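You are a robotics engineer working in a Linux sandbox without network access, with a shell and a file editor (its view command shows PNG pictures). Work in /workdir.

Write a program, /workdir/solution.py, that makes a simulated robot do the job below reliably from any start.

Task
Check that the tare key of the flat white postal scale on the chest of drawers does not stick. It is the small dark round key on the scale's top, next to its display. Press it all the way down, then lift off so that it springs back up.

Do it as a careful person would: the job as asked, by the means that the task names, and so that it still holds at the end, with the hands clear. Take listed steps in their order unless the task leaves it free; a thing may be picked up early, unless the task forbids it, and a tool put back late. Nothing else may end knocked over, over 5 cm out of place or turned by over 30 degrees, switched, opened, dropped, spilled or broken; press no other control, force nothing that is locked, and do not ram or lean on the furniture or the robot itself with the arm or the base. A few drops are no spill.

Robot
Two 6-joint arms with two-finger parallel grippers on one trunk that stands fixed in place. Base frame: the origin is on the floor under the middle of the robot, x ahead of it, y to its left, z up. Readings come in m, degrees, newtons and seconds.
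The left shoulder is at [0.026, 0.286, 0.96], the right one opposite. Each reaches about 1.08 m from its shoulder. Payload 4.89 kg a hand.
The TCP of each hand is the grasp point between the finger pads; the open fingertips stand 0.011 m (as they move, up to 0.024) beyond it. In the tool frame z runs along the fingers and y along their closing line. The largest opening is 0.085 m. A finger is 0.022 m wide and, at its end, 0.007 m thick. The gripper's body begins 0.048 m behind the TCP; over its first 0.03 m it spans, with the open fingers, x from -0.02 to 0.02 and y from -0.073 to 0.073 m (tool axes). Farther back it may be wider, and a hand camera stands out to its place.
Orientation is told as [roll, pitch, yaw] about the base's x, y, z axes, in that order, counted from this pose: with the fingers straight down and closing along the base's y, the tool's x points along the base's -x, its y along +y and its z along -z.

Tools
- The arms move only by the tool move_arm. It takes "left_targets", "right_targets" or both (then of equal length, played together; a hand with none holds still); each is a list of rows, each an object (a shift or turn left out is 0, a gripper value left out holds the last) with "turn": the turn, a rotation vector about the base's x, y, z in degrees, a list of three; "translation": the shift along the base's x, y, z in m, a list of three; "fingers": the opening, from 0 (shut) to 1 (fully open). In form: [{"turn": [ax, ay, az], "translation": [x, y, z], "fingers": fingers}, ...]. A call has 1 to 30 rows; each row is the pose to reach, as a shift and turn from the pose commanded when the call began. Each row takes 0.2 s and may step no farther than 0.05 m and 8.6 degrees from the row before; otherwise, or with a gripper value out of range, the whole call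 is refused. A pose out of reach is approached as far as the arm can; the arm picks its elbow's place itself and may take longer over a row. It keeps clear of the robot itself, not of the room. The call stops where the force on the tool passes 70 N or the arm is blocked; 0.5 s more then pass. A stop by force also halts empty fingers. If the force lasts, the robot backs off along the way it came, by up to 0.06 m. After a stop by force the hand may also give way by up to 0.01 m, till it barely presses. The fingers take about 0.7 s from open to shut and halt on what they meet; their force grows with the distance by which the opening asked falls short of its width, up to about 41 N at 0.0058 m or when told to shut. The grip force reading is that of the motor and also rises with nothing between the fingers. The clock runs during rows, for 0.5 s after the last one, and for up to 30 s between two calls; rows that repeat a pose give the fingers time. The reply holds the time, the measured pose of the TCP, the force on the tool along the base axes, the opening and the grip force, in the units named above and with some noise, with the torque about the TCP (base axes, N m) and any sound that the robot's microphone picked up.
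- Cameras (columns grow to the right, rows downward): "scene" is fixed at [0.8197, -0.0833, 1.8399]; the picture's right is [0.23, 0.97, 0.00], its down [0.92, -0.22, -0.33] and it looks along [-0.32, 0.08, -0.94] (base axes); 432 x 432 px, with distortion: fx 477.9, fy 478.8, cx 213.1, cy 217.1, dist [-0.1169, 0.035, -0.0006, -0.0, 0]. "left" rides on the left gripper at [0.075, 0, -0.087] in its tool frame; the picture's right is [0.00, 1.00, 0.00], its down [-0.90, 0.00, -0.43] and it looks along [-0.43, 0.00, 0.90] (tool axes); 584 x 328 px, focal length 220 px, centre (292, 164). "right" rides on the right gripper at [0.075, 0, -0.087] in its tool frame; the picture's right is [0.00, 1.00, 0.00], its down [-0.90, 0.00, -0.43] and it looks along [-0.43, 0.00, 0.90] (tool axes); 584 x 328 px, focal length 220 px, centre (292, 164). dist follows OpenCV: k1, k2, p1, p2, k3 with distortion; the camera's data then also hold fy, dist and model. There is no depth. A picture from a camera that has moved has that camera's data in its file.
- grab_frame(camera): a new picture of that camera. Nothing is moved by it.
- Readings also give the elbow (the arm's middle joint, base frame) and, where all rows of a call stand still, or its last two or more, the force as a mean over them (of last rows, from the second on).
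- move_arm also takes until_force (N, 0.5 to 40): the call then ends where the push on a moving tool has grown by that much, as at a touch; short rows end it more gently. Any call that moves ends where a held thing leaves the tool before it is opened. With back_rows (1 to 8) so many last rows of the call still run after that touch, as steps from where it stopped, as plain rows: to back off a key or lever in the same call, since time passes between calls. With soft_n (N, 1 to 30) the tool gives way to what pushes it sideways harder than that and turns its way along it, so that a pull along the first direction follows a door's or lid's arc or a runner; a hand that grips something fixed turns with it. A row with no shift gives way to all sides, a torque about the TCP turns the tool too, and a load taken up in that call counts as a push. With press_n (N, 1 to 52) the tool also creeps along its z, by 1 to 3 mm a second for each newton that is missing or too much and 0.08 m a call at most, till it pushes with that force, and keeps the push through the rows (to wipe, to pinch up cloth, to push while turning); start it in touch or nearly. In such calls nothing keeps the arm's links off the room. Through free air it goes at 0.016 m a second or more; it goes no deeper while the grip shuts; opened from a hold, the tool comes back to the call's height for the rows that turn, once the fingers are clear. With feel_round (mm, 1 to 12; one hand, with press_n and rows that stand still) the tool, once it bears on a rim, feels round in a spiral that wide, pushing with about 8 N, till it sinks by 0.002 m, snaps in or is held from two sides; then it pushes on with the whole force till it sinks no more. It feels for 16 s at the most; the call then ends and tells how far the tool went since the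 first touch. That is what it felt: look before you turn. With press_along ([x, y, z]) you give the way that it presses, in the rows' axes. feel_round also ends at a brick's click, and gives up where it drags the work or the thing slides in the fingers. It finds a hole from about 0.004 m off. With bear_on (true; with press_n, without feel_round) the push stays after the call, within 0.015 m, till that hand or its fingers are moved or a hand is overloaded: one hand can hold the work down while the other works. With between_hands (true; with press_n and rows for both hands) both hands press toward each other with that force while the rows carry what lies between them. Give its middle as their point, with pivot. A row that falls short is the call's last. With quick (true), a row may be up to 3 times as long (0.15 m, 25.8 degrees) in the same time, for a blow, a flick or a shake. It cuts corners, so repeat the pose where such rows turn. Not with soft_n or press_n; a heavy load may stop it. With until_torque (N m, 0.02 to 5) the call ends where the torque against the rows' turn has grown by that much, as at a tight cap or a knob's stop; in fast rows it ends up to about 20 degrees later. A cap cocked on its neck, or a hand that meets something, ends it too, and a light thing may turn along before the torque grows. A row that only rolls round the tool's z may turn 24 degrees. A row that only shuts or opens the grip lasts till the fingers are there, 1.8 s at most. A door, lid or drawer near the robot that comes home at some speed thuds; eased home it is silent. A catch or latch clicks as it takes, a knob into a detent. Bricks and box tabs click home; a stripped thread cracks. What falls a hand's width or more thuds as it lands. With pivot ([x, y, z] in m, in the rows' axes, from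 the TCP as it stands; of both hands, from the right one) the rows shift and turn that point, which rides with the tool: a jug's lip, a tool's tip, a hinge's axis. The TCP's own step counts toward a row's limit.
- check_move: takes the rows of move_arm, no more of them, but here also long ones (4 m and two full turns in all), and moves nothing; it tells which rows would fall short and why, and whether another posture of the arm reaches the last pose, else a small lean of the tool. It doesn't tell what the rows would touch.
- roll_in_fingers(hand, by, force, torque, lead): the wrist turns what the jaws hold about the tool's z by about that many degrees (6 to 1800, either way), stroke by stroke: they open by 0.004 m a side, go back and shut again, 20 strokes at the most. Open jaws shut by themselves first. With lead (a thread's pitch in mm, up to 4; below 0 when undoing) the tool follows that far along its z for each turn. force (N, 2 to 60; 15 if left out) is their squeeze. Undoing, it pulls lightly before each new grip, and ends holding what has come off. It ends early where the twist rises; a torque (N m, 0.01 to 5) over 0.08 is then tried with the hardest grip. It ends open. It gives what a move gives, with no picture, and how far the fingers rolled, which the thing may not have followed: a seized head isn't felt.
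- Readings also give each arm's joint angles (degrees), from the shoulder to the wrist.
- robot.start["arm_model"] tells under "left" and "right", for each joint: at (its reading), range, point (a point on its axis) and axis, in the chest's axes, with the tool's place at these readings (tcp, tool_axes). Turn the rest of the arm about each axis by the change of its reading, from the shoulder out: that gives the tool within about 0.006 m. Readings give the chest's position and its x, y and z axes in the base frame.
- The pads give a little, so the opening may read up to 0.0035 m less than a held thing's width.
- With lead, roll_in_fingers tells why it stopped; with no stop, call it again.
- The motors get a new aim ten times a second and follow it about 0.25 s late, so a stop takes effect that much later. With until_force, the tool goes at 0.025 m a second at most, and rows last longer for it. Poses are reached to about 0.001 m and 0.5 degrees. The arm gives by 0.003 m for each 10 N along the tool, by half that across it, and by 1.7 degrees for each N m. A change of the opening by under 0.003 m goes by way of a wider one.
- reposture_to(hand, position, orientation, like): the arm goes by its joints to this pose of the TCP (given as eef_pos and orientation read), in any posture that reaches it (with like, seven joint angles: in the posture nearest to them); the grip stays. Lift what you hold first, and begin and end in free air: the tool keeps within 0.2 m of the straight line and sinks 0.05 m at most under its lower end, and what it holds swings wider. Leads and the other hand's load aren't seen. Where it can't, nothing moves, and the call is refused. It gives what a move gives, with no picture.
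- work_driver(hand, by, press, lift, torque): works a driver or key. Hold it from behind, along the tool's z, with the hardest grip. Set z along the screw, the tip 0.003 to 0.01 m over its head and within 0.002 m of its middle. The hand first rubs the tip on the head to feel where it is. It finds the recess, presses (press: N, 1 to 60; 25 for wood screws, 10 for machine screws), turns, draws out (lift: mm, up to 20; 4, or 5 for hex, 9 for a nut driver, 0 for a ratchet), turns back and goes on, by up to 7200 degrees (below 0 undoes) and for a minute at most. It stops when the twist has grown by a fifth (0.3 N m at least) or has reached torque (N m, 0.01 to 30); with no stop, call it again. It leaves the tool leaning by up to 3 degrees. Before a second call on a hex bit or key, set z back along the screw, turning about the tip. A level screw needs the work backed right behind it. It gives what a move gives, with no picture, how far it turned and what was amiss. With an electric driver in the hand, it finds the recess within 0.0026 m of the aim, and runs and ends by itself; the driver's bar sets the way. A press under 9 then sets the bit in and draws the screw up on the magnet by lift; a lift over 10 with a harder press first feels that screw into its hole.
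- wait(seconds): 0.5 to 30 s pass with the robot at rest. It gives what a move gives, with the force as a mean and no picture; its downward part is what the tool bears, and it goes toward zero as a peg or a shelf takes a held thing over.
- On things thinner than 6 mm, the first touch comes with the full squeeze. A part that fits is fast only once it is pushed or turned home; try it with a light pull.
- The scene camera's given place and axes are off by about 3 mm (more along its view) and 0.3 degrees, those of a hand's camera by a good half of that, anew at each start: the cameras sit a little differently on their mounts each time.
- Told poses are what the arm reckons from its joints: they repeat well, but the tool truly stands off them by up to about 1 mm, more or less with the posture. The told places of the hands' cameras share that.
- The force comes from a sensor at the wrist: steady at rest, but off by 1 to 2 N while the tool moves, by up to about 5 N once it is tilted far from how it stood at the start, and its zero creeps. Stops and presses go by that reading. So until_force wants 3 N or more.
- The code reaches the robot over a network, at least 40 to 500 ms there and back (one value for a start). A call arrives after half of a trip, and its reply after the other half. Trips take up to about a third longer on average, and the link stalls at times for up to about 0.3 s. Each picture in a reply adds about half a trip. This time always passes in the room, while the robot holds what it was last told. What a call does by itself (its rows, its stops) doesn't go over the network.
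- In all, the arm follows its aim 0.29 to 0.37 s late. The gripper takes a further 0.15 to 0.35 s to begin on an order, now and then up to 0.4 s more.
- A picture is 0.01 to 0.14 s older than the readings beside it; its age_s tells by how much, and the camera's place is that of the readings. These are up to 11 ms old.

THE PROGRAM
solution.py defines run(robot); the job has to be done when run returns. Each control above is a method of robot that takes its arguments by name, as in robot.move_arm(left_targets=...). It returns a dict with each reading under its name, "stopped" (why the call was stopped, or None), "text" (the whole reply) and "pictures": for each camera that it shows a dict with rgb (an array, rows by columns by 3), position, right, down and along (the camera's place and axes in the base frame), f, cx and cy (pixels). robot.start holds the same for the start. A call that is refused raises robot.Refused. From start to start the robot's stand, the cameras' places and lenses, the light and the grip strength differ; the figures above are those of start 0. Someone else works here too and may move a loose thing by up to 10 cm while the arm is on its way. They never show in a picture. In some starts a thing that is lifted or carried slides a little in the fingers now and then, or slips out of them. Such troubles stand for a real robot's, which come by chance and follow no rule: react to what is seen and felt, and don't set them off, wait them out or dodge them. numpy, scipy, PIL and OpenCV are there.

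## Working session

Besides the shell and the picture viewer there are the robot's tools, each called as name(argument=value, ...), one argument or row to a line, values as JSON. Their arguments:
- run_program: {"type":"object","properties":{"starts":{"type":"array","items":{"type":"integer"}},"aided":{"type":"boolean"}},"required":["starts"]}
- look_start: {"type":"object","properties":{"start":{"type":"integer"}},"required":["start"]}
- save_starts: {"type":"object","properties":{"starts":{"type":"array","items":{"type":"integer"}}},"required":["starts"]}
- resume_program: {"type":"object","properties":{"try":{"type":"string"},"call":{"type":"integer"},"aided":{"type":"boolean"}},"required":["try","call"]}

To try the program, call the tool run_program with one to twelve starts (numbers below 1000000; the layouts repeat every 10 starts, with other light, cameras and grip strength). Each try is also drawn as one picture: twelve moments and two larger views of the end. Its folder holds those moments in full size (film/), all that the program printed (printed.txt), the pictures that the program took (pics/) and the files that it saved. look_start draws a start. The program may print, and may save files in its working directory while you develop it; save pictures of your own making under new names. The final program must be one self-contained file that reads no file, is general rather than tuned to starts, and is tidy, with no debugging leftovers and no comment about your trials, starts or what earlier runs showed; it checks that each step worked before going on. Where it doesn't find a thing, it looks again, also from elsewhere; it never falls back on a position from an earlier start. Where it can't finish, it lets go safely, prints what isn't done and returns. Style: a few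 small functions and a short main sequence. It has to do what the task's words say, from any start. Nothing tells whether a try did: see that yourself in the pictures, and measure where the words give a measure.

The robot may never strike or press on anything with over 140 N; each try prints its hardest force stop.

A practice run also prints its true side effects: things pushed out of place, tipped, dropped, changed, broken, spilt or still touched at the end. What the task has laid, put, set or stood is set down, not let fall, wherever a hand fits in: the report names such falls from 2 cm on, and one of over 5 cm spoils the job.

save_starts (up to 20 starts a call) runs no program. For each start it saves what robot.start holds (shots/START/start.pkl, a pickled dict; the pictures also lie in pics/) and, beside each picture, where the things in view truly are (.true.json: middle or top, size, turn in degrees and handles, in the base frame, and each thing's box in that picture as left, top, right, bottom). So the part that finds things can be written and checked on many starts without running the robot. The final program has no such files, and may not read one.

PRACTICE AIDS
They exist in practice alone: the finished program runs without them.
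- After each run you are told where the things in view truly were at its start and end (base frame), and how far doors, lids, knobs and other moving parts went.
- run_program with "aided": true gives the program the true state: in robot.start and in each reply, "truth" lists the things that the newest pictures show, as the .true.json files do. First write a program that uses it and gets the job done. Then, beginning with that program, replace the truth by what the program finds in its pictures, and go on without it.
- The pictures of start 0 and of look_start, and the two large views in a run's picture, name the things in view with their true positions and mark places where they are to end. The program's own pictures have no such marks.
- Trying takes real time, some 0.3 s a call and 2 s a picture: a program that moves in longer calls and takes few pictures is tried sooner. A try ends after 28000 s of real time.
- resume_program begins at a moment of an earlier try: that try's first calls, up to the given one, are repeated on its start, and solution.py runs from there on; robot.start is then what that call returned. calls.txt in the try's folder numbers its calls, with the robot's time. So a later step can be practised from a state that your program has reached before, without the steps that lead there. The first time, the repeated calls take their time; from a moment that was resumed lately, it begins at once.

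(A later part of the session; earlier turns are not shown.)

View /tmp/m0.png

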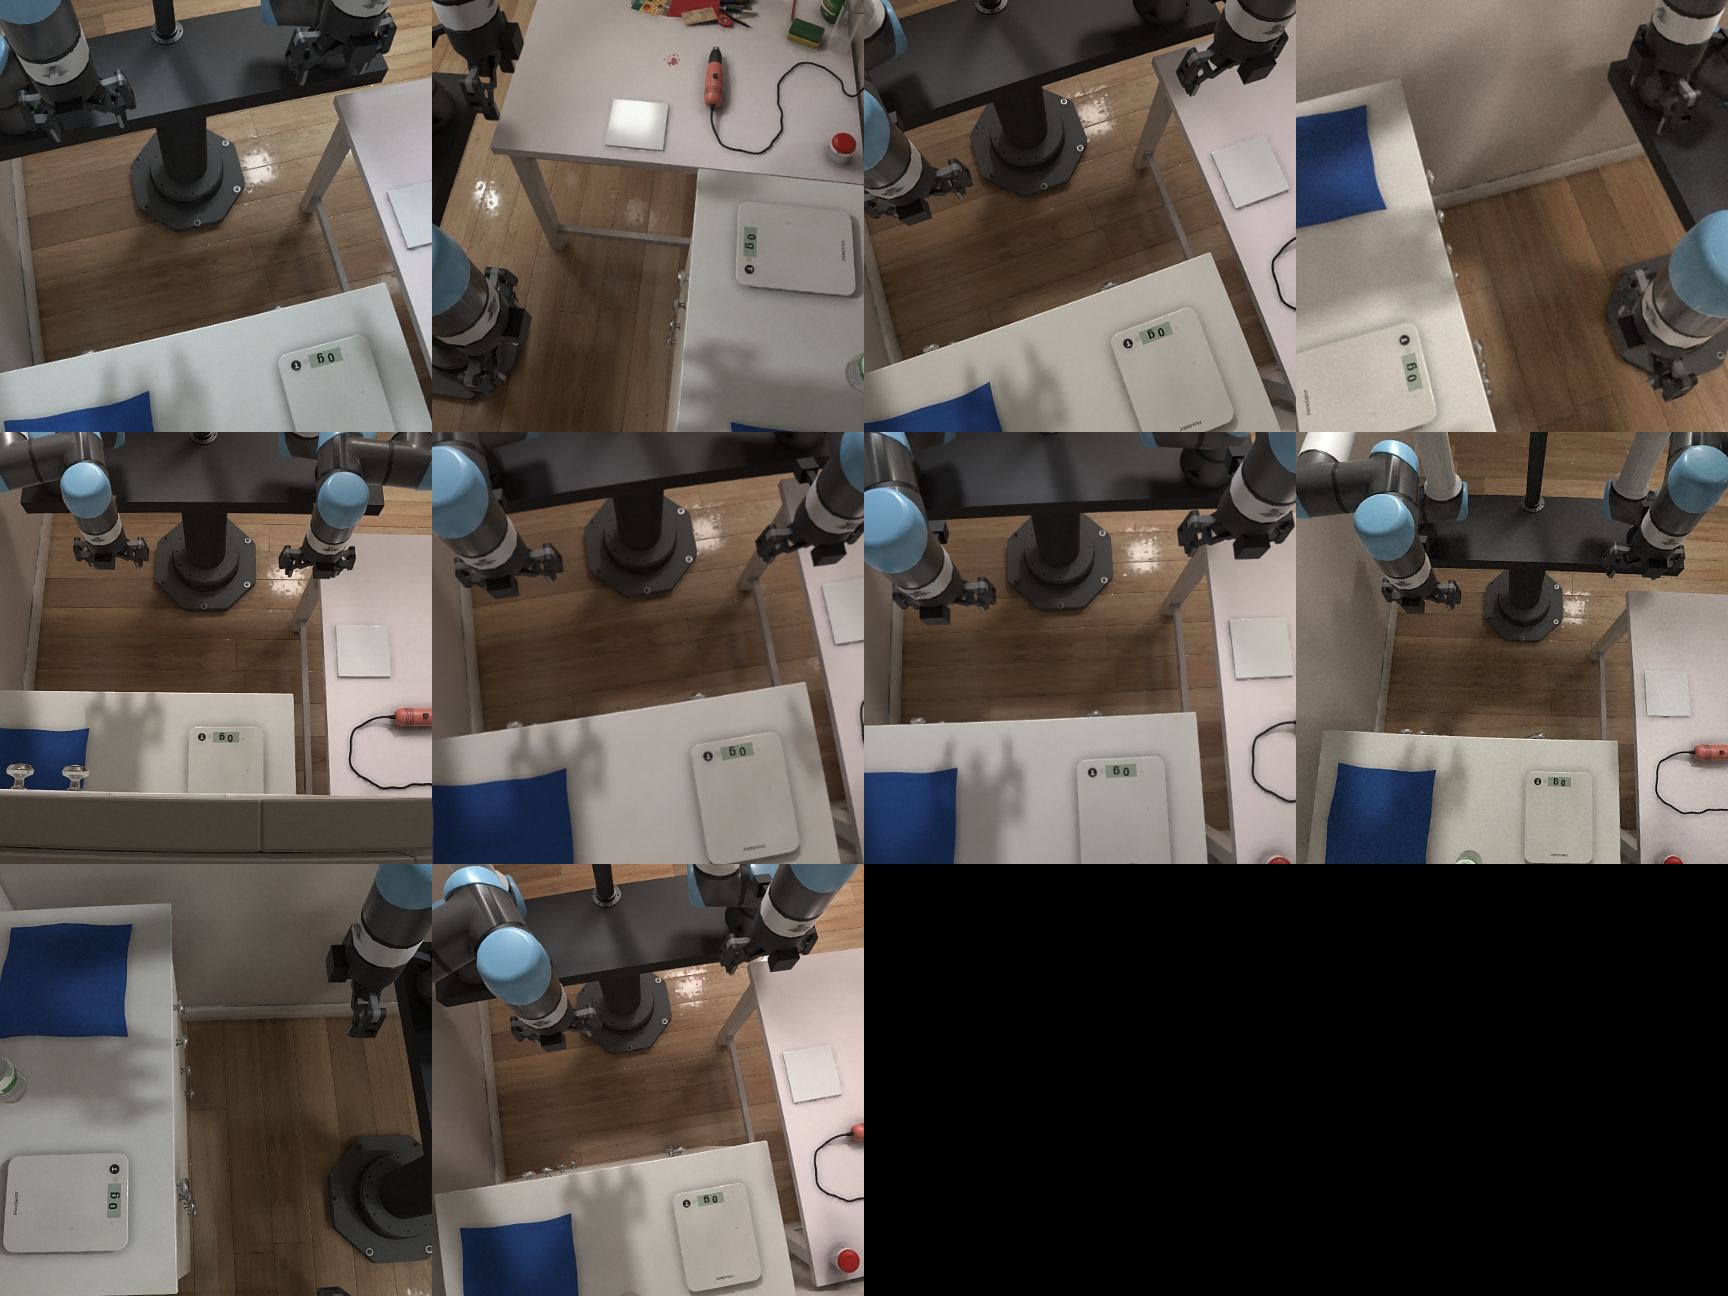

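View /tmp/m1.png

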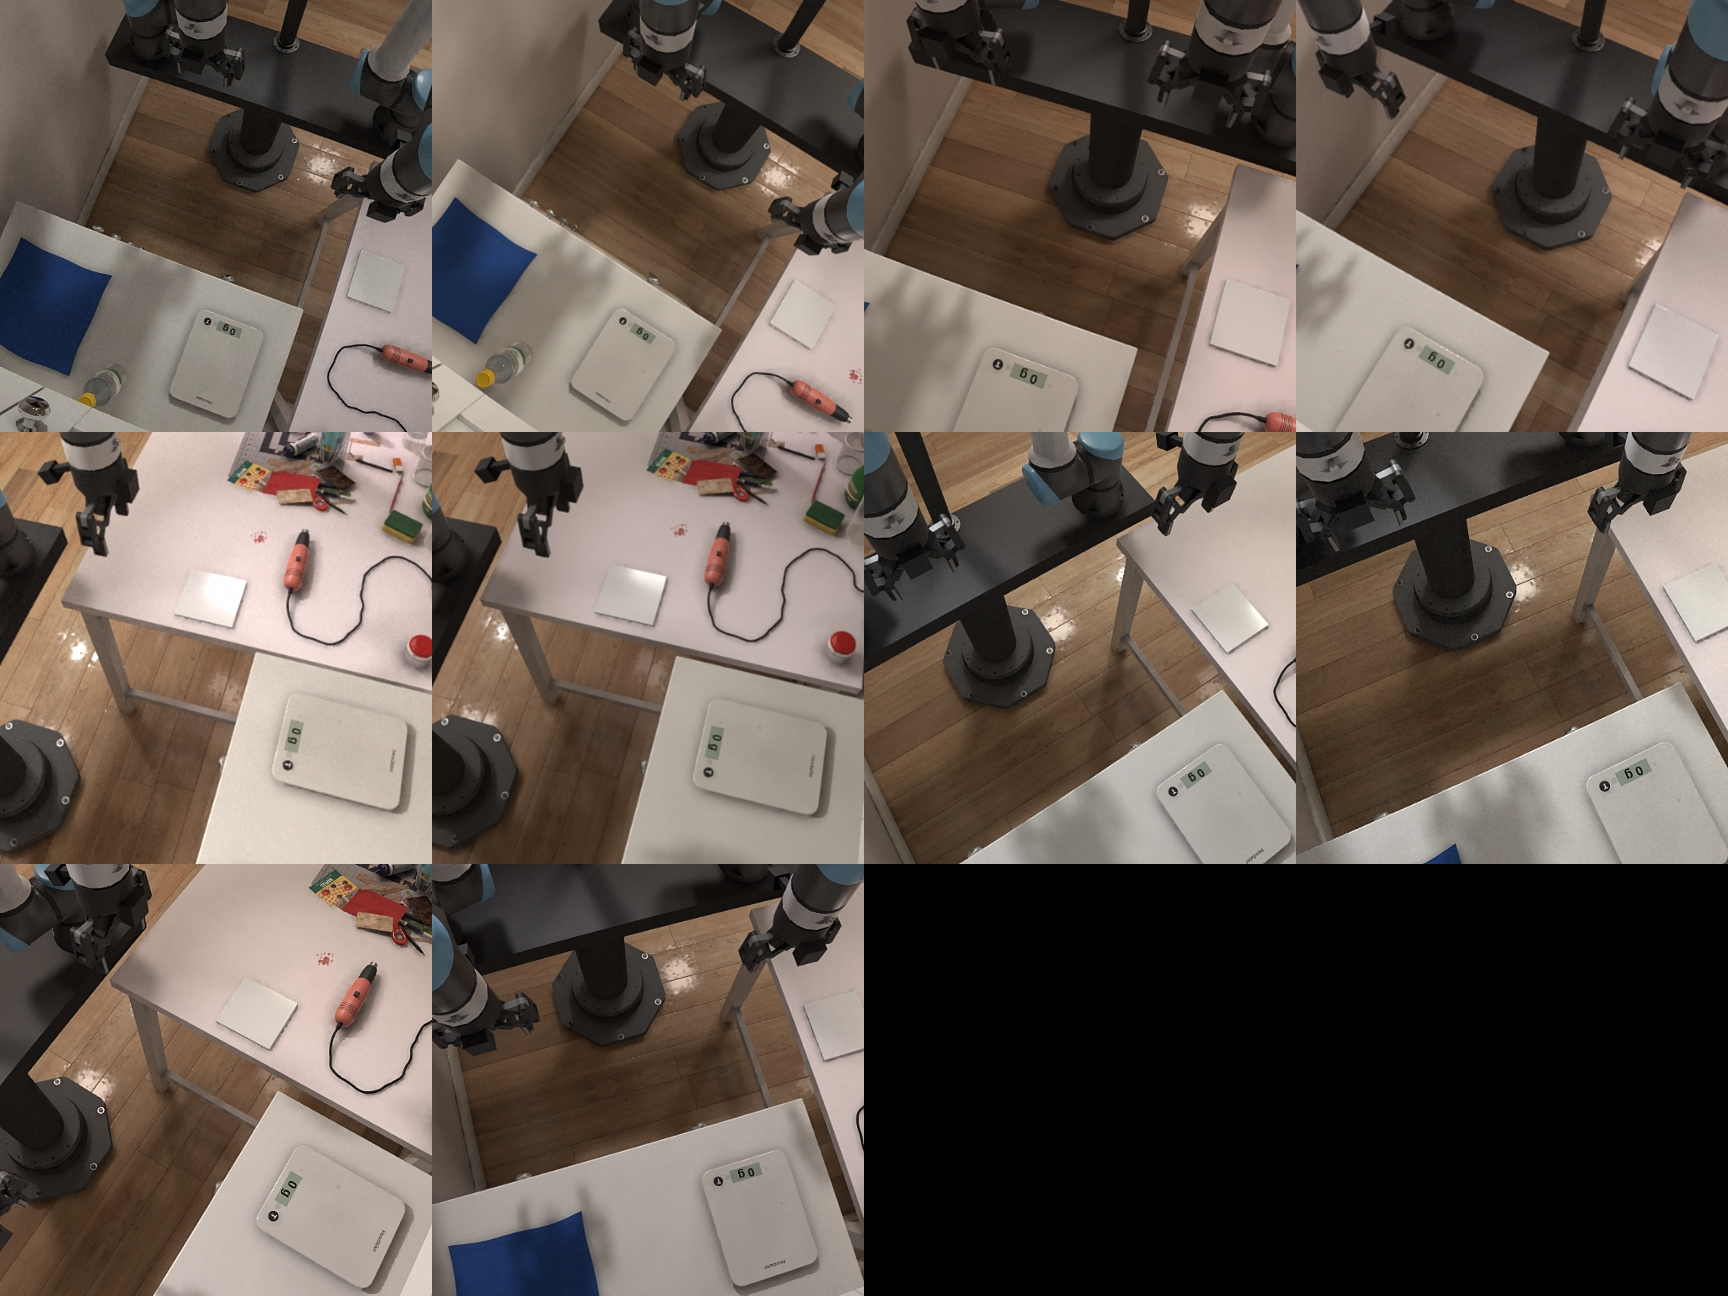

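```bash
cd /workdir; python3 -c "
import pickle,json,numpy as np
from PIL import Image
W=Image.new('RGB',(320*5,320*4))
for i in range(20):
    s=pickle.load(open(f'shots/{i}/start.pkl','rb'))
    b=json.load(open(f'shots/{i}/pics/000_scene.true.json'))['things'][0]['box']
    cx,cy=(b[0]+b[2])//2,(b[1]+b[3])//2
    im=Image.fromarray(s['pictures']['scene']['rgb']).crop((cx-50,cy-50,cx+50,cy+50)).resize((320,320),Image.BICUBIC)
    W.paste(im,(320*(i%5),320*(i//5)))
    p=s['pictures']['scene']; print(i,p['f'],p['dist'],p.get('model'), s['pictures']['left']['f'], s['pictures']['left'].keys())
W.save('/tmp/z.png')
"
```

```text
0 477.9 [-0.1169  0.035  -0.0006 -0.      0.    ] radial 219.6 dict_keys(['position', 'right', 'down', 'along', 'f', 'cx', 'cy', 'age_s', 'rgb'])
1 493.6 [-0.1169  0.035  -0.0006 -0.      0.    ] radial 219.6 dict_keys(['position', 'right', 'down', 'along', 'f', 'cx', 'cy', 'age_s', 'rgb'])
2 479.2 [-0.1169  0.035  -0.0006 -0.      0.    ] radial 219.6 dict_keys(['position', 'right', 'down', 'along', 'f', 'cx', 'cy', 'age_s', 'rgb'])
3 508.7 [-0.1169  0.035  -0.0006 -0.      0.    ] radial 219.6 dict_keys(['position', 'right', 'down', 'along', 'f', 'cx', 'cy', 'age_s', 'rgb'])
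4 513.0 [-0.1169  0.035  -0.0006 -0.      0.    ] radial 219.6 dict_keys(['position', 'right', 'down', 'along', 'f', 'cx', 'cy', 'age_s', 'rgb'])
5 460.5 [-0.1169  0.035  -0.0006 -0.      0.    ] radial 219.6 dict_keys(['position', 'right', 'down', 'along', 'f', 'cx', 'cy', 'age_s', 'rgb'])
6 452.5 [-0.1169  0.035  -0.0006 -0.      0.    ] radial 219.6 dict_keys(['position', 'right', 'down', 'along', 'f', 'cx', 'cy', 'age_s', 'rgb'])
7 350.0 [-0.1169  0.035  -0.0006 -0.      0.    ] radial 219.6 dict_keys(['position', 'right', 'down', 'along', 'f', 'cx', 'cy', 'age_s', 'rgb'])
8 513.0 [-0.1169  0.035  -0.0006 -0.      0.    ] radial 219.6 dict_keys(['position', 'right', 'down', 'along', 'f', 'cx', 'cy', 'age_s', 'rgb'])
9 391.5 [-0.1169  0.035  -0.0006 -0.      0.    ] radial 219.6 dict_keys(['position', 'right', 'down', 'along', 'f', 'cx', 'cy', 'age_s', 'rgb'])
10 369.5 [-0.1169  0.035  -0.0006 -0.      0.    ] radial 219.6 dict_keys(['position', 'right', 'down', 'along', 'f', 'cx', 'cy', 'age_s', 'rgb'])
11 375.3 [-0.1169  0.035  -0.0006 -0.      0.    ] radial 219.6 dict_keys(['position', 'right', 'down', 'along', 'f', 'cx', 'cy', 'age_s', 'rgb'])
12 489.2 [-0.1169  0.035  -0.0006 -0.      0.    ] radial 219.6 dict_keys(['position', 'right', 'down', 'along', 'f', 'cx', 'cy', 'age_s', 'rgb'])
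13 496.7 [-0.1169  0.035  -0.0006 -0.      0.    ] radial 219.6 dict_keys(['position', 'right', 'down', 'along', 'f', 'cx', 'cy', 'age_s', 'rgb'])
14 513.0 [-0.1169  0.035  -0.0006 -0.      0.    ] radial 219.6 dict_keys(['position', 'right', 'down', 'along', 'f', 'cx', 'cy', 'age_s', 'rgb'])
15 513.0 [-0.1169  0.035  -0.0006 -0.      0.    ] radial 219.6 dict_keys(['position', 'right', 'down', 'along', 'f', 'cx', 'cy', 'age_s', 'rgb'])
16 462.3 [-0.1169  0.035  -0.0006 -0.      0.    ] radial 219.6 dict_keys(['position', 'right', 'down', 'along', 'f', 'cx', 'cy', 'age_s', 'rgb'])
17 513.0 [-0.1169  0.035  -0.0006 -0.      0.    ] radial 219.6 dict_keys(['position', 'right', 'down', 'along', 'f', 'cx', 'cy', 'age_s', 'rgb'])
18 513.0 [-0.1169  0.035  -0.0006 -0.      0.    ] radial 219.6 dict_keys(['position', 'right', 'down', 'along', 'f', 'cx', 'cy', 'age_s', 'rgb'])
19 459.4 [-0.1169  0.035  -0.0006 -0.      0.    ] radial 219.6 dict_keys(['position', 'right', 'down', 'along', 'f', 'cx', 'cy', 'age_s', 'rgb'])
```

View /tmp/z.png

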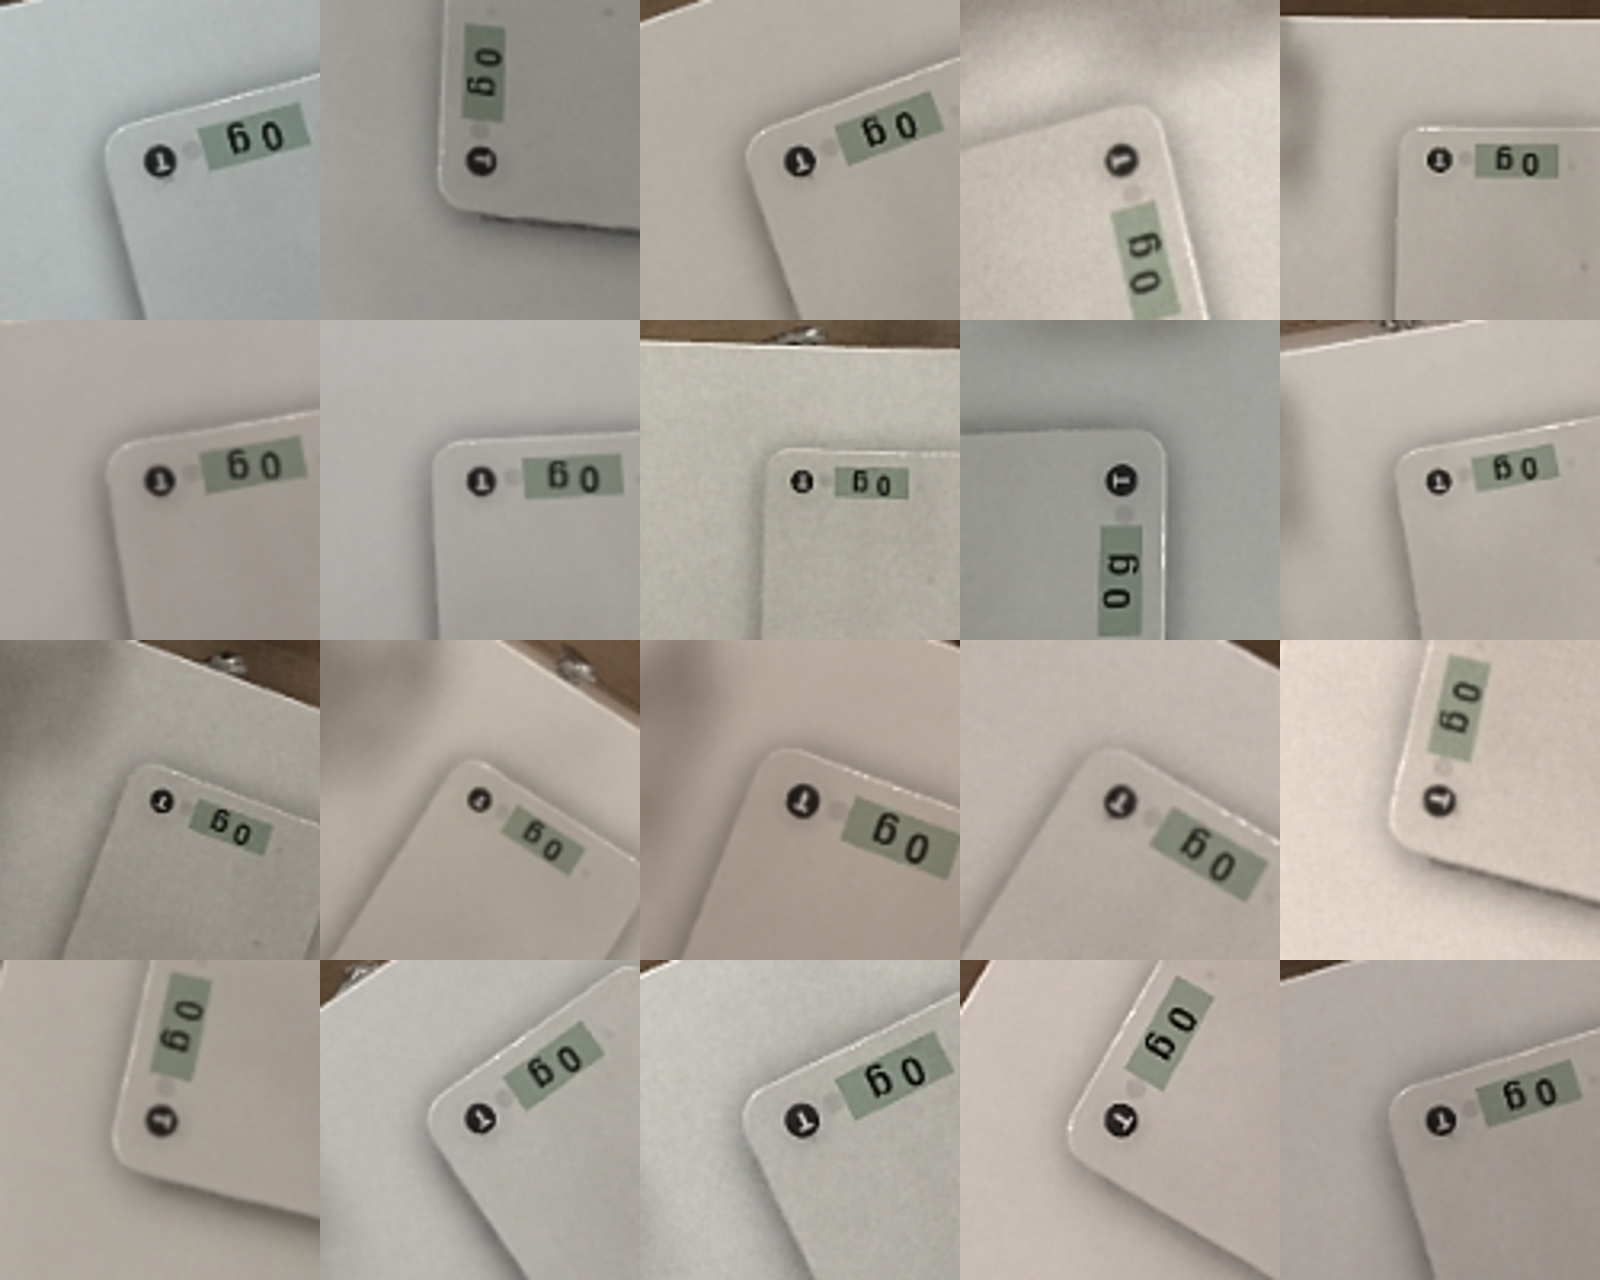

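look_start(
  start=4,
)

```text
time_s: 0.0
left_eef_pos: [0.5538, 0.2426, 1.1697]
left_orientation: [0.0, 0.0, 0.1]
left_wrist_force: [0.0, 0.0, 0.0]
left_torque: [0.0, 0.0, 0.0]
left_grip_width: 0.0853
left_grip_force: 0.1
left_joint angles: [5.0, 2.2, 0.0, 83.8, 86.0, 90.0, 5.1]
left_elbow: [0.0758, 0.412, 1.3849]
right_eef_pos: [0.5355, -0.1658, 1.1632]
right_orientation: [0.0, 0.0, -0.1]
right_wrist_force: [0.0, 0.0, 0.0]
right_torque: [0.0, 0.0, 0.0]
right_grip_width: 0.0853
right_grip_force: 0.1
right_joint angles: [13.7, 4.1, 0.0, 82.8, 86.9, 90.0, 13.8]
right_elbow: [0.0881, -0.406, 1.384]
chest position: [-0.0001, 0.0, 0.9601]
chest axes: [[1.0, 0.0, 0.0], [0.0, 1.0, 0.0], [0.0, 0.0, 1.0]]
pictures: runs/002_start4/pics/000_scene.png, runs/002_start4/pics/000_right.png, runs/002_start4/pics/000_left.png
```

```bash
cd /workdir; cat > solution.py <<'EOF'
import numpy as np, pickle

def run(robot):
    s = robot.start
    key = np.array([t for t in s["truth"] if "button" in t["name"]][0]["handles"][0]) if isinstance(s["truth"], list) else None
    print(s["truth"])
    cur = np.array(s["left_eef_pos"])
    def go(p, fingers=None, step=0.04, **kw):
        nonlocal cur
        d = np.array(p) - cur
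        n = max(1, int(np.ceil(np.linalg.norm(d) / step)))
        rows = [{"translation": (d * (i + 1) / n).tolist()} for i in range(n)]
        if fingers is not None:
            for r in rows: r["fingers"] = fingers
        r = robot.move_arm(left_targets=rows, **kw)
        cur = np.array(p, float)
        print(r["time_s"], r["left_eef_pos"], r["left_orientation"], r["left_wrist_force"], r["left_torque"], r["left_grip_width"], r["stopped"], list(r["pictures"]))
        return r
    for dz in (0.25, 0.15, 0.03):
        c = robot.check_move(left_targets=[{"translation": (key + [0, 0, dz] - cur).tolist()}])
        print(c["text"])
    r = go(key + [-0.08, 0, 0.2]); print(r["text"])
    robot.grab_frame(camera="left")
    r = go(key + [-0.04, 0.0, 0.12]); robot.grab_frame(camera="left")
    r = go(key + [0, 0, 0.08]); robot.grab_frame(camera="left")
    r = go(key + [0, 0, 0.08], fingers=0); robot.wait(seconds=1); robot.grab_frame(camera="left")
    r = go(key + [0, 0, 0.05]); robot.grab_frame(camera="left")
    r = go(key + [0, 0, 0.03]); robot.grab_frame(camera="left"); robot.grab_frame(camera="right");robot.grab_frame(camera="scene")
    f0 = robot.wait(seconds=0.5)["left_wrist_force"][2]
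    z = 0.03
    while z > 0.005:
        z -= 0.0005
        r = go(key + [0, 0, z])
        print("   dz", round(z, 4), [t.get("now") for t in r.get("truth", [])])
        if r["left_wrist_force"][2] - f0 > 14 or r["left_wrist_force"][2] - f0 < -14: break
    print(r["text"])
    r = go(key + [0, 0, 0.1])
    print(r["text"])
EOF
```

```text
(no output)
```

run_program(
  starts=[1],
  aided=true,
)

```text
start 1: the program ran to its end; ended at 67 s after 70 calls; force stops 0; side effects: none; picture: runs/003_start1/film.png
truly, at the start (base frame, m): postal scale tare button middle [0.874, 0.015, 0.969], slid to -0.0 (shut 0.0, open 0.002)
truly, at the end (base frame, m): postal scale tare button middle [0.874, 0.015, 0.969], slid to -0.0 (shut 0.0, open 0.002); postal scale middle [0.96, 0.07, 0.959], turned -90.0 degrees; water bottle middle [1.08, -0.15, 1.056], turned -90.0 degrees; top craft chest drawer middle [0.926, -0.17, 0.81], slid to 0.0 (shut 0.0, open 0.343)
truly, parts that move: postal scale tare button slides from 0 (shut) to 2 (open) mm: -0 at the start, -0 to -0 on the way, -0 at the end; top craft chest drawer slides from 0 (shut) to 343 (open) mm: 0 at the start, 0 to 0 on the way, 0 at the end; second craft chest drawer slides from 0 (shut) to 343 (open) mm: 0 at the start, 0 to 0 on the way, 0 at the end
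]
   dz 0.0075 [-0.0, None, 0.0, None, 0.0]
61.6 [0.8254, 0.0346, 0.9867] [0.0, -0.1, 0.0] [-0.2, 0.0, 0.2] [0.0, -0.01, 0.02] 0.0 None []
   dz 0.007 [-0.0, None, 0.0, None, 0.0]
62.6 [0.8254, 0.0346, 0.9868] [0.0, -0.1, 0.0] [-0.2, 0.0, 0.2] [0.0, -0.03, 0.01] 0.0 None []
   dz 0.0065 [-0.0, None, 0.0, None, 0.0]
63.7 [0.8252, 0.0344, 0.9858] [0.0, -0.1, 0.0] [-0.2, 0.0, -0.1] [0.0, -0.03, 0.01] 0.0 None []
   dz 0.006 [-0.0, None, 0.0, None, 0.0]
64.7 [0.8252, 0.0344, 0.9859] [0.0, -0.1, 0.0] [-0.3, 0.0, 0.0] [0.01, -0.04, 0.02] 0.0 None []
   dz 0.0055 [-0.0, None, 0.0, None, 0.0]
65.8 [0.8253, 0.0344, 0.9849] [0.0, -0.1, 0.0] [-0.5, 0.2, -0.1] [-0.04, -0.07, 0.01] 0.0 None []
   dz 0.005 [-0.0, None, 0.0, None, 0.0]
time_s: 65.8
left_eef_pos: [0.8253, 0.0344, 0.9849]
left_orientation: [0.0, -0.1, 0.0]
left_wrist_force: [-0.5, 0.2, -0.1]
left_torque: [-0.04, -0.07, 0.01]
left_grip_width: 0.0
left_grip_force: 28.3
left_joint angles: [17.7, 56.7, 0.0, 28.3, 85.2, 90.0, 17.7]
left_elbow: [0.3961, 0.305, 1.1931]
right_eef_pos: [0.5246, -0.198, 1.1748]
right_orientation: [0.0, 0.0, 0.0]
right_wrist_force: [-0.5, -0.3, 0.0]
right_torque: [0.03, -0.06, 0.01]
right_grip_width: 0.0852
right_grip_force: 0.1
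right_joint angles: [10.5, 0.8, 0.0, 84.5, 85.4, 90.0, 10.5]
right_elbow: [0.0652, -0.4121, 1.3851]
left joints allow a turn about the tool's z of: [190.0, -150.0]
chest position: [0.0001, 0.0, 0.9602]
chest axes: [[1.0, 0.0, 0.0], [0.0, 1.0, 0.0], [0.0, 0.0, 1.0]]
67.2 [0.8246, 0.0351, 1.0577] [-0.2, -0.5, -0.1] [-0.3, -0.4, -0.1] [0.05, -0.02, -0.02] 0.0 None []
time_s: 67.2
left_eef_pos: [0.8246, 0.0351, 1.0577]
left_orientation: [-0.2, -0.5, -0.1]
left_wrist_force: [-0.3, -0.4, -0.1]
left_torque: [0.05, -0.02, -0.02]
left_grip_width: 0.0
left_grip_force: 28.3
left_joint angles: [17.7, 64.9, 0.0, 1.2, 66.7, 90.0, 17.7]
left_elbow: [0.425, 0.296, 1.1399]
left hand out of reach, approached as far as the arm can: row 3 (row 3: joint 3 at its end (1 is at the shoulder); short by 0.022 m and 0.0 degrees)
right_eef_pos: [0.5245, -0.1979, 1.1749]
right_orientation: [0.0, 0.0, 0.0]
right_wrist_force: [-0.1, 0.4, 0.5]
right_torque: [-0.06, -0.02, 0.01]
right_grip_width: 0.0852
right_grip_force: 0.0
right_joint angles: [10.5, 0.8, 0.0, 84.5, 85.4, 90.0, 10.5]
right_elbow: [0.0652, -0.4121, 1.3851]
left joints allow a turn about the tool's z of: [190.0, -150.0]
chest position: [-0.0, 0.0, 0.9602]
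chest axes: [[1.0, 0.0, 0.0001], [0.0, 1.0, 0.0], [-0.0001, 0.0, 1.0]]
```

```bash
cd /workdir; head -c 7000 runs/003_start1/printed.txt; ls runs/003_start1 runs/003_start1/pics
```

```text
[{'name': 'postal scale tare button', 'centre': [0.874, 0.015, 0.969], 'handles': [[0.874, 0.015, 0.971]], 'moves': 'slides', 'axis': [0.0, 0.0, -1.0], 'now': -0.0, 'shut_open': [0.0, 0.002]}]
left hand would fall short: row 1 (row 1: joint 3 at its end (1 is at the shoulder); short by 0.158 m and 0.0 degrees; no clear posture reaches the last pose from here)
left hand would fall short: row 1 (row 1: joint 3 at its end (1 is at the shoulder); short by 0.105 m and 0.0 degrees; no clear posture reaches the last pose from here)
left hand would fall short: row 1 (row 1: joint 3 at its end (1 is at the shoulder); short by 0.044 m and 0.0 degrees; no clear posture reaches the last pose from here; it does with the tool turned by [0.0, -30.0, 0.0] degrees about the base axes)
3.0 [0.7457, 0.0344, 1.1792] [-0.1, -0.2, 0.0] [0.0, 0.4, -0.3] [-0.05, 0.0, 0.01] 0.0852 None []
time_s: 3.0
left_eef_pos: [0.7457, 0.0344, 1.1792]
left_orientation: [-0.1, -0.2, 0.0]
left_wrist_force: [0.0, 0.4, -0.3]
left_torque: [-0.05, 0.0, 0.01]
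left_grip_width: 0.0852
left_grip_force: 0.1
left_joint angles: [19.5, 54.6, 0.0, 2.3, 57.0, 90.0, 19.5]
left_elbow: [0.3841, 0.298, 1.2059]
left hand out of reach, approached as far as the arm can: row 9 (row 9: joint 3 at its end (1 is at the shoulder); short by 0.015 m and 0.0 degrees)
right_eef_pos: [0.5248, -0.198, 1.1747]
right_orientation: [0.0, 0.0, 0.0]
right_wrist_force: [0.0, -0.1, -0.2]
right_torque: [0.01, -0.01, 0.0]
right_grip_width: 0.0852
right_grip_force: 0.0
right_joint angles: [10.5, 0.8, 0.0, 84.5, 85.4, 90.0, 10.5]
right_elbow: [0.0652, -0.4121, 1.3851]
left joints allow a turn about the tool's z of: [190.0, -150.0]
chest position: [0.0003, 0.0, 0.9602]
chest axes: [[1.0, -0.0001, -0.0002], [0.0001, 1.0, 0.0], [0.0002, 0.0, 1.0]]
4.7 [0.7853, 0.0346, 1.0998] [0.0, 0.0, 0.0] [-0.1, -0.2, 0.2] [0.0, -0.03, 0.0] 0.0852 None []
6.1 [0.8244, 0.0352, 1.0579] [-0.4, -0.4, 0.0] [0.2, -0.3, -0.1] [0.01, 0.03, 0.01] 0.0852 None []
8.5 [0.8244, 0.0354, 1.0594] [-0.4, -0.7, 0.0] [0.1, 0.5, 0.1] [-0.07, 0.01, 0.0] 0.0 None []
11.5 [0.8253, 0.0345, 1.0296] [0.0, -0.1, 0.0] [0.0, -0.2, 0.3] [0.02, 0.0, 0.01] 0.0 None []
12.7 [0.8253, 0.0342, 1.0097] [0.0, -0.1, 0.0] [0.0, 0.2, 0.3] [-0.02, -0.01, 0.02] 0.0 None []
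15.6 [0.8253, 0.0342, 1.0097] [0.0, -0.1, 0.0] [0.0, -0.2, 0.3] [0.02, 0.0, 0.01] 0.0 None []
   dz 0.0295 [-0.0, None, 0.0, None]
16.6 [0.8253, 0.0345, 1.0087] [0.0, -0.1, 0.0] [-0.1, 0.1, 0.3] [-0.01, -0.01, 0.01] 0.0 None []
   dz 0.029 [-0.0, None, 0.0, None]
17.6 [0.8253, 0.0345, 1.0087] [0.0, -0.1, 0.0] [-0.2, 0.1, 0.3] [-0.01, -0.02, 0.02] 0.0 None []
   dz 0.0285 [-0.0, None, 0.0, None]
18.6 [0.8252, 0.0345, 1.0075] [0.0, -0.1, 0.0] [0.0, 0.2, 0.4] [-0.03, -0.01, 0.01] 0.0 None []
   dz 0.028 [-0.0, None, 0.0, None]
19.6 [0.8252, 0.0345, 1.0075] [0.0, -0.1, 0.0] [-0.1, 0.1, 0.4] [-0.02, -0.01, 0.01] 0.0 None []
   dz 0.0275 [-0.0, None, 0.0, None]
20.7 [0.8253, 0.0342, 1.0066] [0.0, -0.1, 0.0] [-0.1, 0.3, 0.2] [-0.04, -0.01, 0.01] 0.0 None []
   dz 0.027 [-0.0, None, 0.0, None]
21.7 [0.8253, 0.0342, 1.0066] [0.0, -0.1, 0.0] [-0.2, 0.3, 0.4] [-0.03, -0.03, 0.0] 0.0 None []
   dz 0.0265 [-0.0, None, 0.0, None]
22.7 [0.8252, 0.0346, 1.0057] [0.0, -0.1, 0.0] [-0.3, 0.0, 0.1] [-0.01, -0.05, 0.01] 0.0 None []
   dz 0.026 [-0.0, None, 0.0, None]
23.7 [0.8252, 0.0346, 1.0057] [0.0, -0.1, 0.0] [0.0, 0.1, 0.4] [-0.02, 0.01, 0.0] 0.0 None []
   dz 0.0255 [-0.0, None, 0.0, None]
24.8 [0.8253, 0.0343, 1.0046] [0.0, -0.1, 0.0] [0.4, -0.3, 0.1] [0.04, 0.06, 0.02] 0.0 None []
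   dz 0.025 [-0.0, None, 0.0, None]
25.8 [0.8253, 0.0343, 1.0046] [0.0, -0.1, 0.0] [0.3, -0.3, 0.1] [0.03, 0.04, 0.03] 0.0 None []
   dz 0.0245 [-0.0, None, 0.0, None]
26.8 [0.8254, 0.0342, 1.0036] [0.0, -0.1, 0.0] [0.4, -0.3, 0.2] [0.05, 0.06, 0.0] 0.0 None []
   dz 0.024 [-0.0, None, 0.0, None]
27.8 [0.8254, 0.0342, 1.0037] [0.0, -0.1, 0.0] [0.2, -0.1, 0.3] [0.02, 0.02, 0.01] 0.0 None []
   dz 0.0235 [-0.0, None, 0.0, None]
28.8 [0.8251, 0.0344, 1.0026] [0.0, -0.1, 0.0] [0.0, -0.1, 0.2] [0.02, 0.0, 0.02] 0.0 None []
   dz 0.023 [-0.0, None, 0.0, None]
29.9 [0.8251, 0.0344, 1.0026] [0.0, -0.1, 0.0] [-0.1, 0.0, 0.2] [0.01, -0.01, 0.02] 0.0 None []
   dz 0.0225 [-0.0, None, 0.0, None]
30.9 [0.8252, 0.0344, 1.0017] [0.0, -0.1, 0.0] [-0.1, -0.1, 0.0] [0.03, -0.02, 0.02] 0.0 None []
   dz 0.022 [-0.0, None, 0.0, None]
31.9 [0.8252, 0.0344, 1.0017] [0.0, -0.1, 0.0] [0.0, 0.0, -0.2] [0.0, -0.01, 0.02] 0.0 None []
   dz 0.0215 [-0.0, None, 0.0, None]
33.0 [0.8251, 0.0345, 1.0005] [0.0, -0.1, 0.0] [0.0, 0.0, 0.0] [0.01, 0.01, 0.02] 0.0 None []
   dz 0.021 [-0.0, None, 0.0, None]
34.0 [0.8251, 0.0345, 1.0005] [0.0, -0.1, 0.0] [0.0, -0.2, 0.2] [0.04, 0.01, 0.02] 0.0 None []
   dz 0.0205 [-0.0, None, 0.0, None]
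35.0 [0.8253, 0.0344, 0.9994] [0.0, -0.1, 0.0] [0.3, 0.3, 0.4] [-0.03, 0.06, 0.02] 0.0 None []
   dz 0.02 [-0.0, None, 0.0, None]
36.1 [0.8253, 0.0344, 0.9993] [0.0, -0.1, 0.0] [0.2, 0.0, 0.4] [0.0, 0.05, 0.01] 0.0 None []
   dz 0.0195 [-0.0, None, 0.0, None]
37.1 [0.8254, 0.0344, 0.9986] [0.0, -0.1, 0.0] [0.1, 0.0, 0.1] [0.0, 0.02, 0.01] 0.0 None []
   dz 0.019 [-0.0, None, 0.0, None]
38.1 [0.8254, 0.0344, 0.9985] [0.0, -0.1, 0.0] [0.2, 0.1, 0.2] [-0.02, 0.03, 0.02] 0.0 None []
   dz 0.0185 [-0.0, None, 0.0, None]
39.1 [0.8254, 0.0344, 0.9975] [0.0, -0.1, 0.0] [-0.3, -0.1, 0.0] [0.02, -0.04, 0.02] 0.0 None []
   dz 0.018 [-0.0, None, 0.0, None]
40.2 [0.8254, 0.0344, 0.9975] [0.0, -0.1, 0.0] [0.1, -0.3, 0.2] [0.04, 0.01, 0.02] 0.0 None []
   dz 0.0175 [-0.0, None, 0.0, None]
41.2 [0.8254, 0.0345, 0.9966] [0.0, -0.1, 0.0] [-0.2, 0.0, 0.0] [-0.01, -0.02, 0.01] 0.0 None []
   dz 0.017 [-0.0, None, 0.0, None]
42.2 [0.8254, 0.0345, 0.9967] [0.0, -0.1, 0.0] [-0.2, -0.1, -0.4] [0.01, -0.02, 0.01] 0.0 None []
   dz 0.0165 [-0.0, None, 0.0, None]
43.2 [0.8253, 0.0345, 0.9958] [0.0, -0.1, 0.0] [-0.3, -0.2, 0.0] [0.02, -0.03, 0.0] 0.0 None []
   dz 0.016 [-0.0, None, 0.0, None]
44.3 [0.8253, 0.0345, 0.9958] [0.0, -0.1, 0.0] [0.2, 0.2, 0.1] [-0.03, 0.03, 0.0] 0.0 None []
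   dz 0.0155 [-0.0, None, 0.0, None]
45.3 [0.8254, 0.0344, 0.9945] [0.0, -0.1, 0.0] [0.0, 0.1, -0.1] [-0.02, 0.0, -0.01] 0.0 None []
   dz 0.015 [-0.0, None, 0.0, None]
46.3 [0.8254, 0.0344, 0.9945] [0.0, -0.1, 0.0] [0.0, 0.3, 0.0] [-0.05, -0.01, 0.0] 0.0 None []
   dz 0.0145 [-0.0, None, 0.0, None]
47.3 [0.8252, 0.0344, 0.9937] [0.0, -0.1, 0.0] [0.0, 0.0, 0.0] [-0.01, -0.01, 0.0] 0.0 None []
   dz 0.014 [-0.0, None, 0.0, None]
48.3 [0.8252, 0.0344, 0.9937] [0.0, -0.1, 0.0] [-0.3, 0.1, 0.1] [-0.02, -0.05, 0.0] 0.0 None []
   dz 0.0135 [-0.0, None, 0.0, None]
49.4 [0.8252, 0.0345, 0.9925] [0.0, -0.1, 0.0] [-0.2, -0.1, 0.0] [0.01, -0.03, 0.01] 0.0 None []
   dz 0.013 [-0.0, None, 0.0, None]
50.4 [0.8252, 0.0345, 0.9925] [0.0, -0.1, 0.0] [0.0, -0.1, -0.2] [0.01, -0.01, 0.01] 0.0 None []
   dz 0.0125 [-0.0, None, 0.0, None]
51.4 [0.8253, 0.0343, 0.9918] [0.0, -0.1, 0.0] [0.0, -0.1, 0.0] [0.0, -0.02, 0.01] 0.0 None []
   dz 0.012 runs/003_start1:
calls.txt
film
film.png
pics
printed.txt
solution.py

runs/003_start1/pics:
000_left.json
000_left.png
000_right.json
000_right.png
000_scene.json
000_scene.png
005_left.json
005_left.png
007_left.json
007_left.png
010_left.json
010_left.png
013_left.json
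013_left.png
016_left.json
016_left.png
018_left.json
018_left.png
019_right.json
019_right.png
020_scene.json
020_scene.png
```

View /workdir/runs/003_start1/film.png

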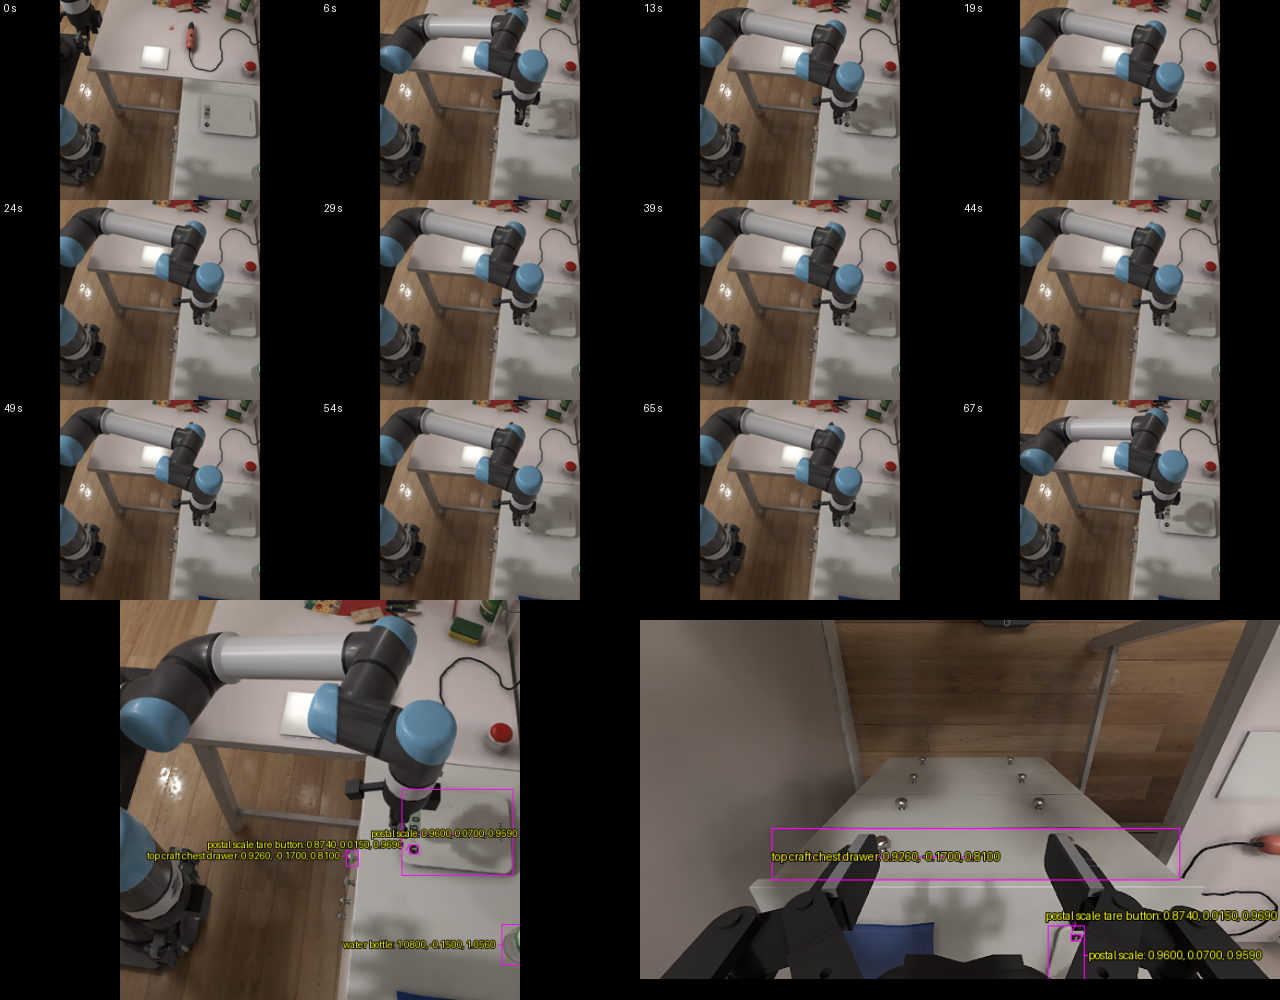

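```bash
cd /workdir; python3 -c "
from PIL import Image
W=Image.new('RGB',(584*2,328*3))
for j,n in enumerate(['005','007','010','013','016','018']):
    W.paste(Image.open(f'runs/003_start1/pics/{n}_left.png'),(584*(j%2),328*(j//2)))
W=W.resize((584*3,328*9//2),Image.BICUBIC)
W.save('/tmp/h.png')
"; cat runs/003_start1/pics/018_left.json; head -30 runs/003_start1/calls.txt | cut -c1-200
```

```text
{"position": [0.7496, 0.0365, 1.0956], "right": [0.0011, 1.0, 0.0007], "down": [0.9021, -0.0012, 0.4315], "along": [0.4315, 0.0002, -0.9021], "f": 219.6, "cx": 292.0, "cy": 164.0, "age_s": 0.119}1 0.1 s check_move
2 0.2 s check_move
3 0.3 s check_move
4 3.0 s move_arm
5 3.2 s grab_frame
6 4.7 s move_arm
7 4.8 s grab_frame
8 6.1 s move_arm
9 6.3 s grab_frame
10 8.5 s move_arm
11 10.2 s wait
12 10.3 s grab_frame
13 11.5 s move_arm
14 11.7 s grab_frame
15 12.7 s move_arm
16 12.9 s grab_frame
17 13.2 s grab_frame
18 13.4 s grab_frame
19 14.6 s wait
20 15.6 s move_arm
21 16.6 s move_arm
22 17.6 s move_arm
23 18.6 s move_arm
24 19.6 s move_arm
25 20.7 s move_arm
26 21.7 s move_arm
27 22.7 s move_arm
28 23.7 s move_arm
29 24.8 s move_arm
30 25.8 s move_arm
```

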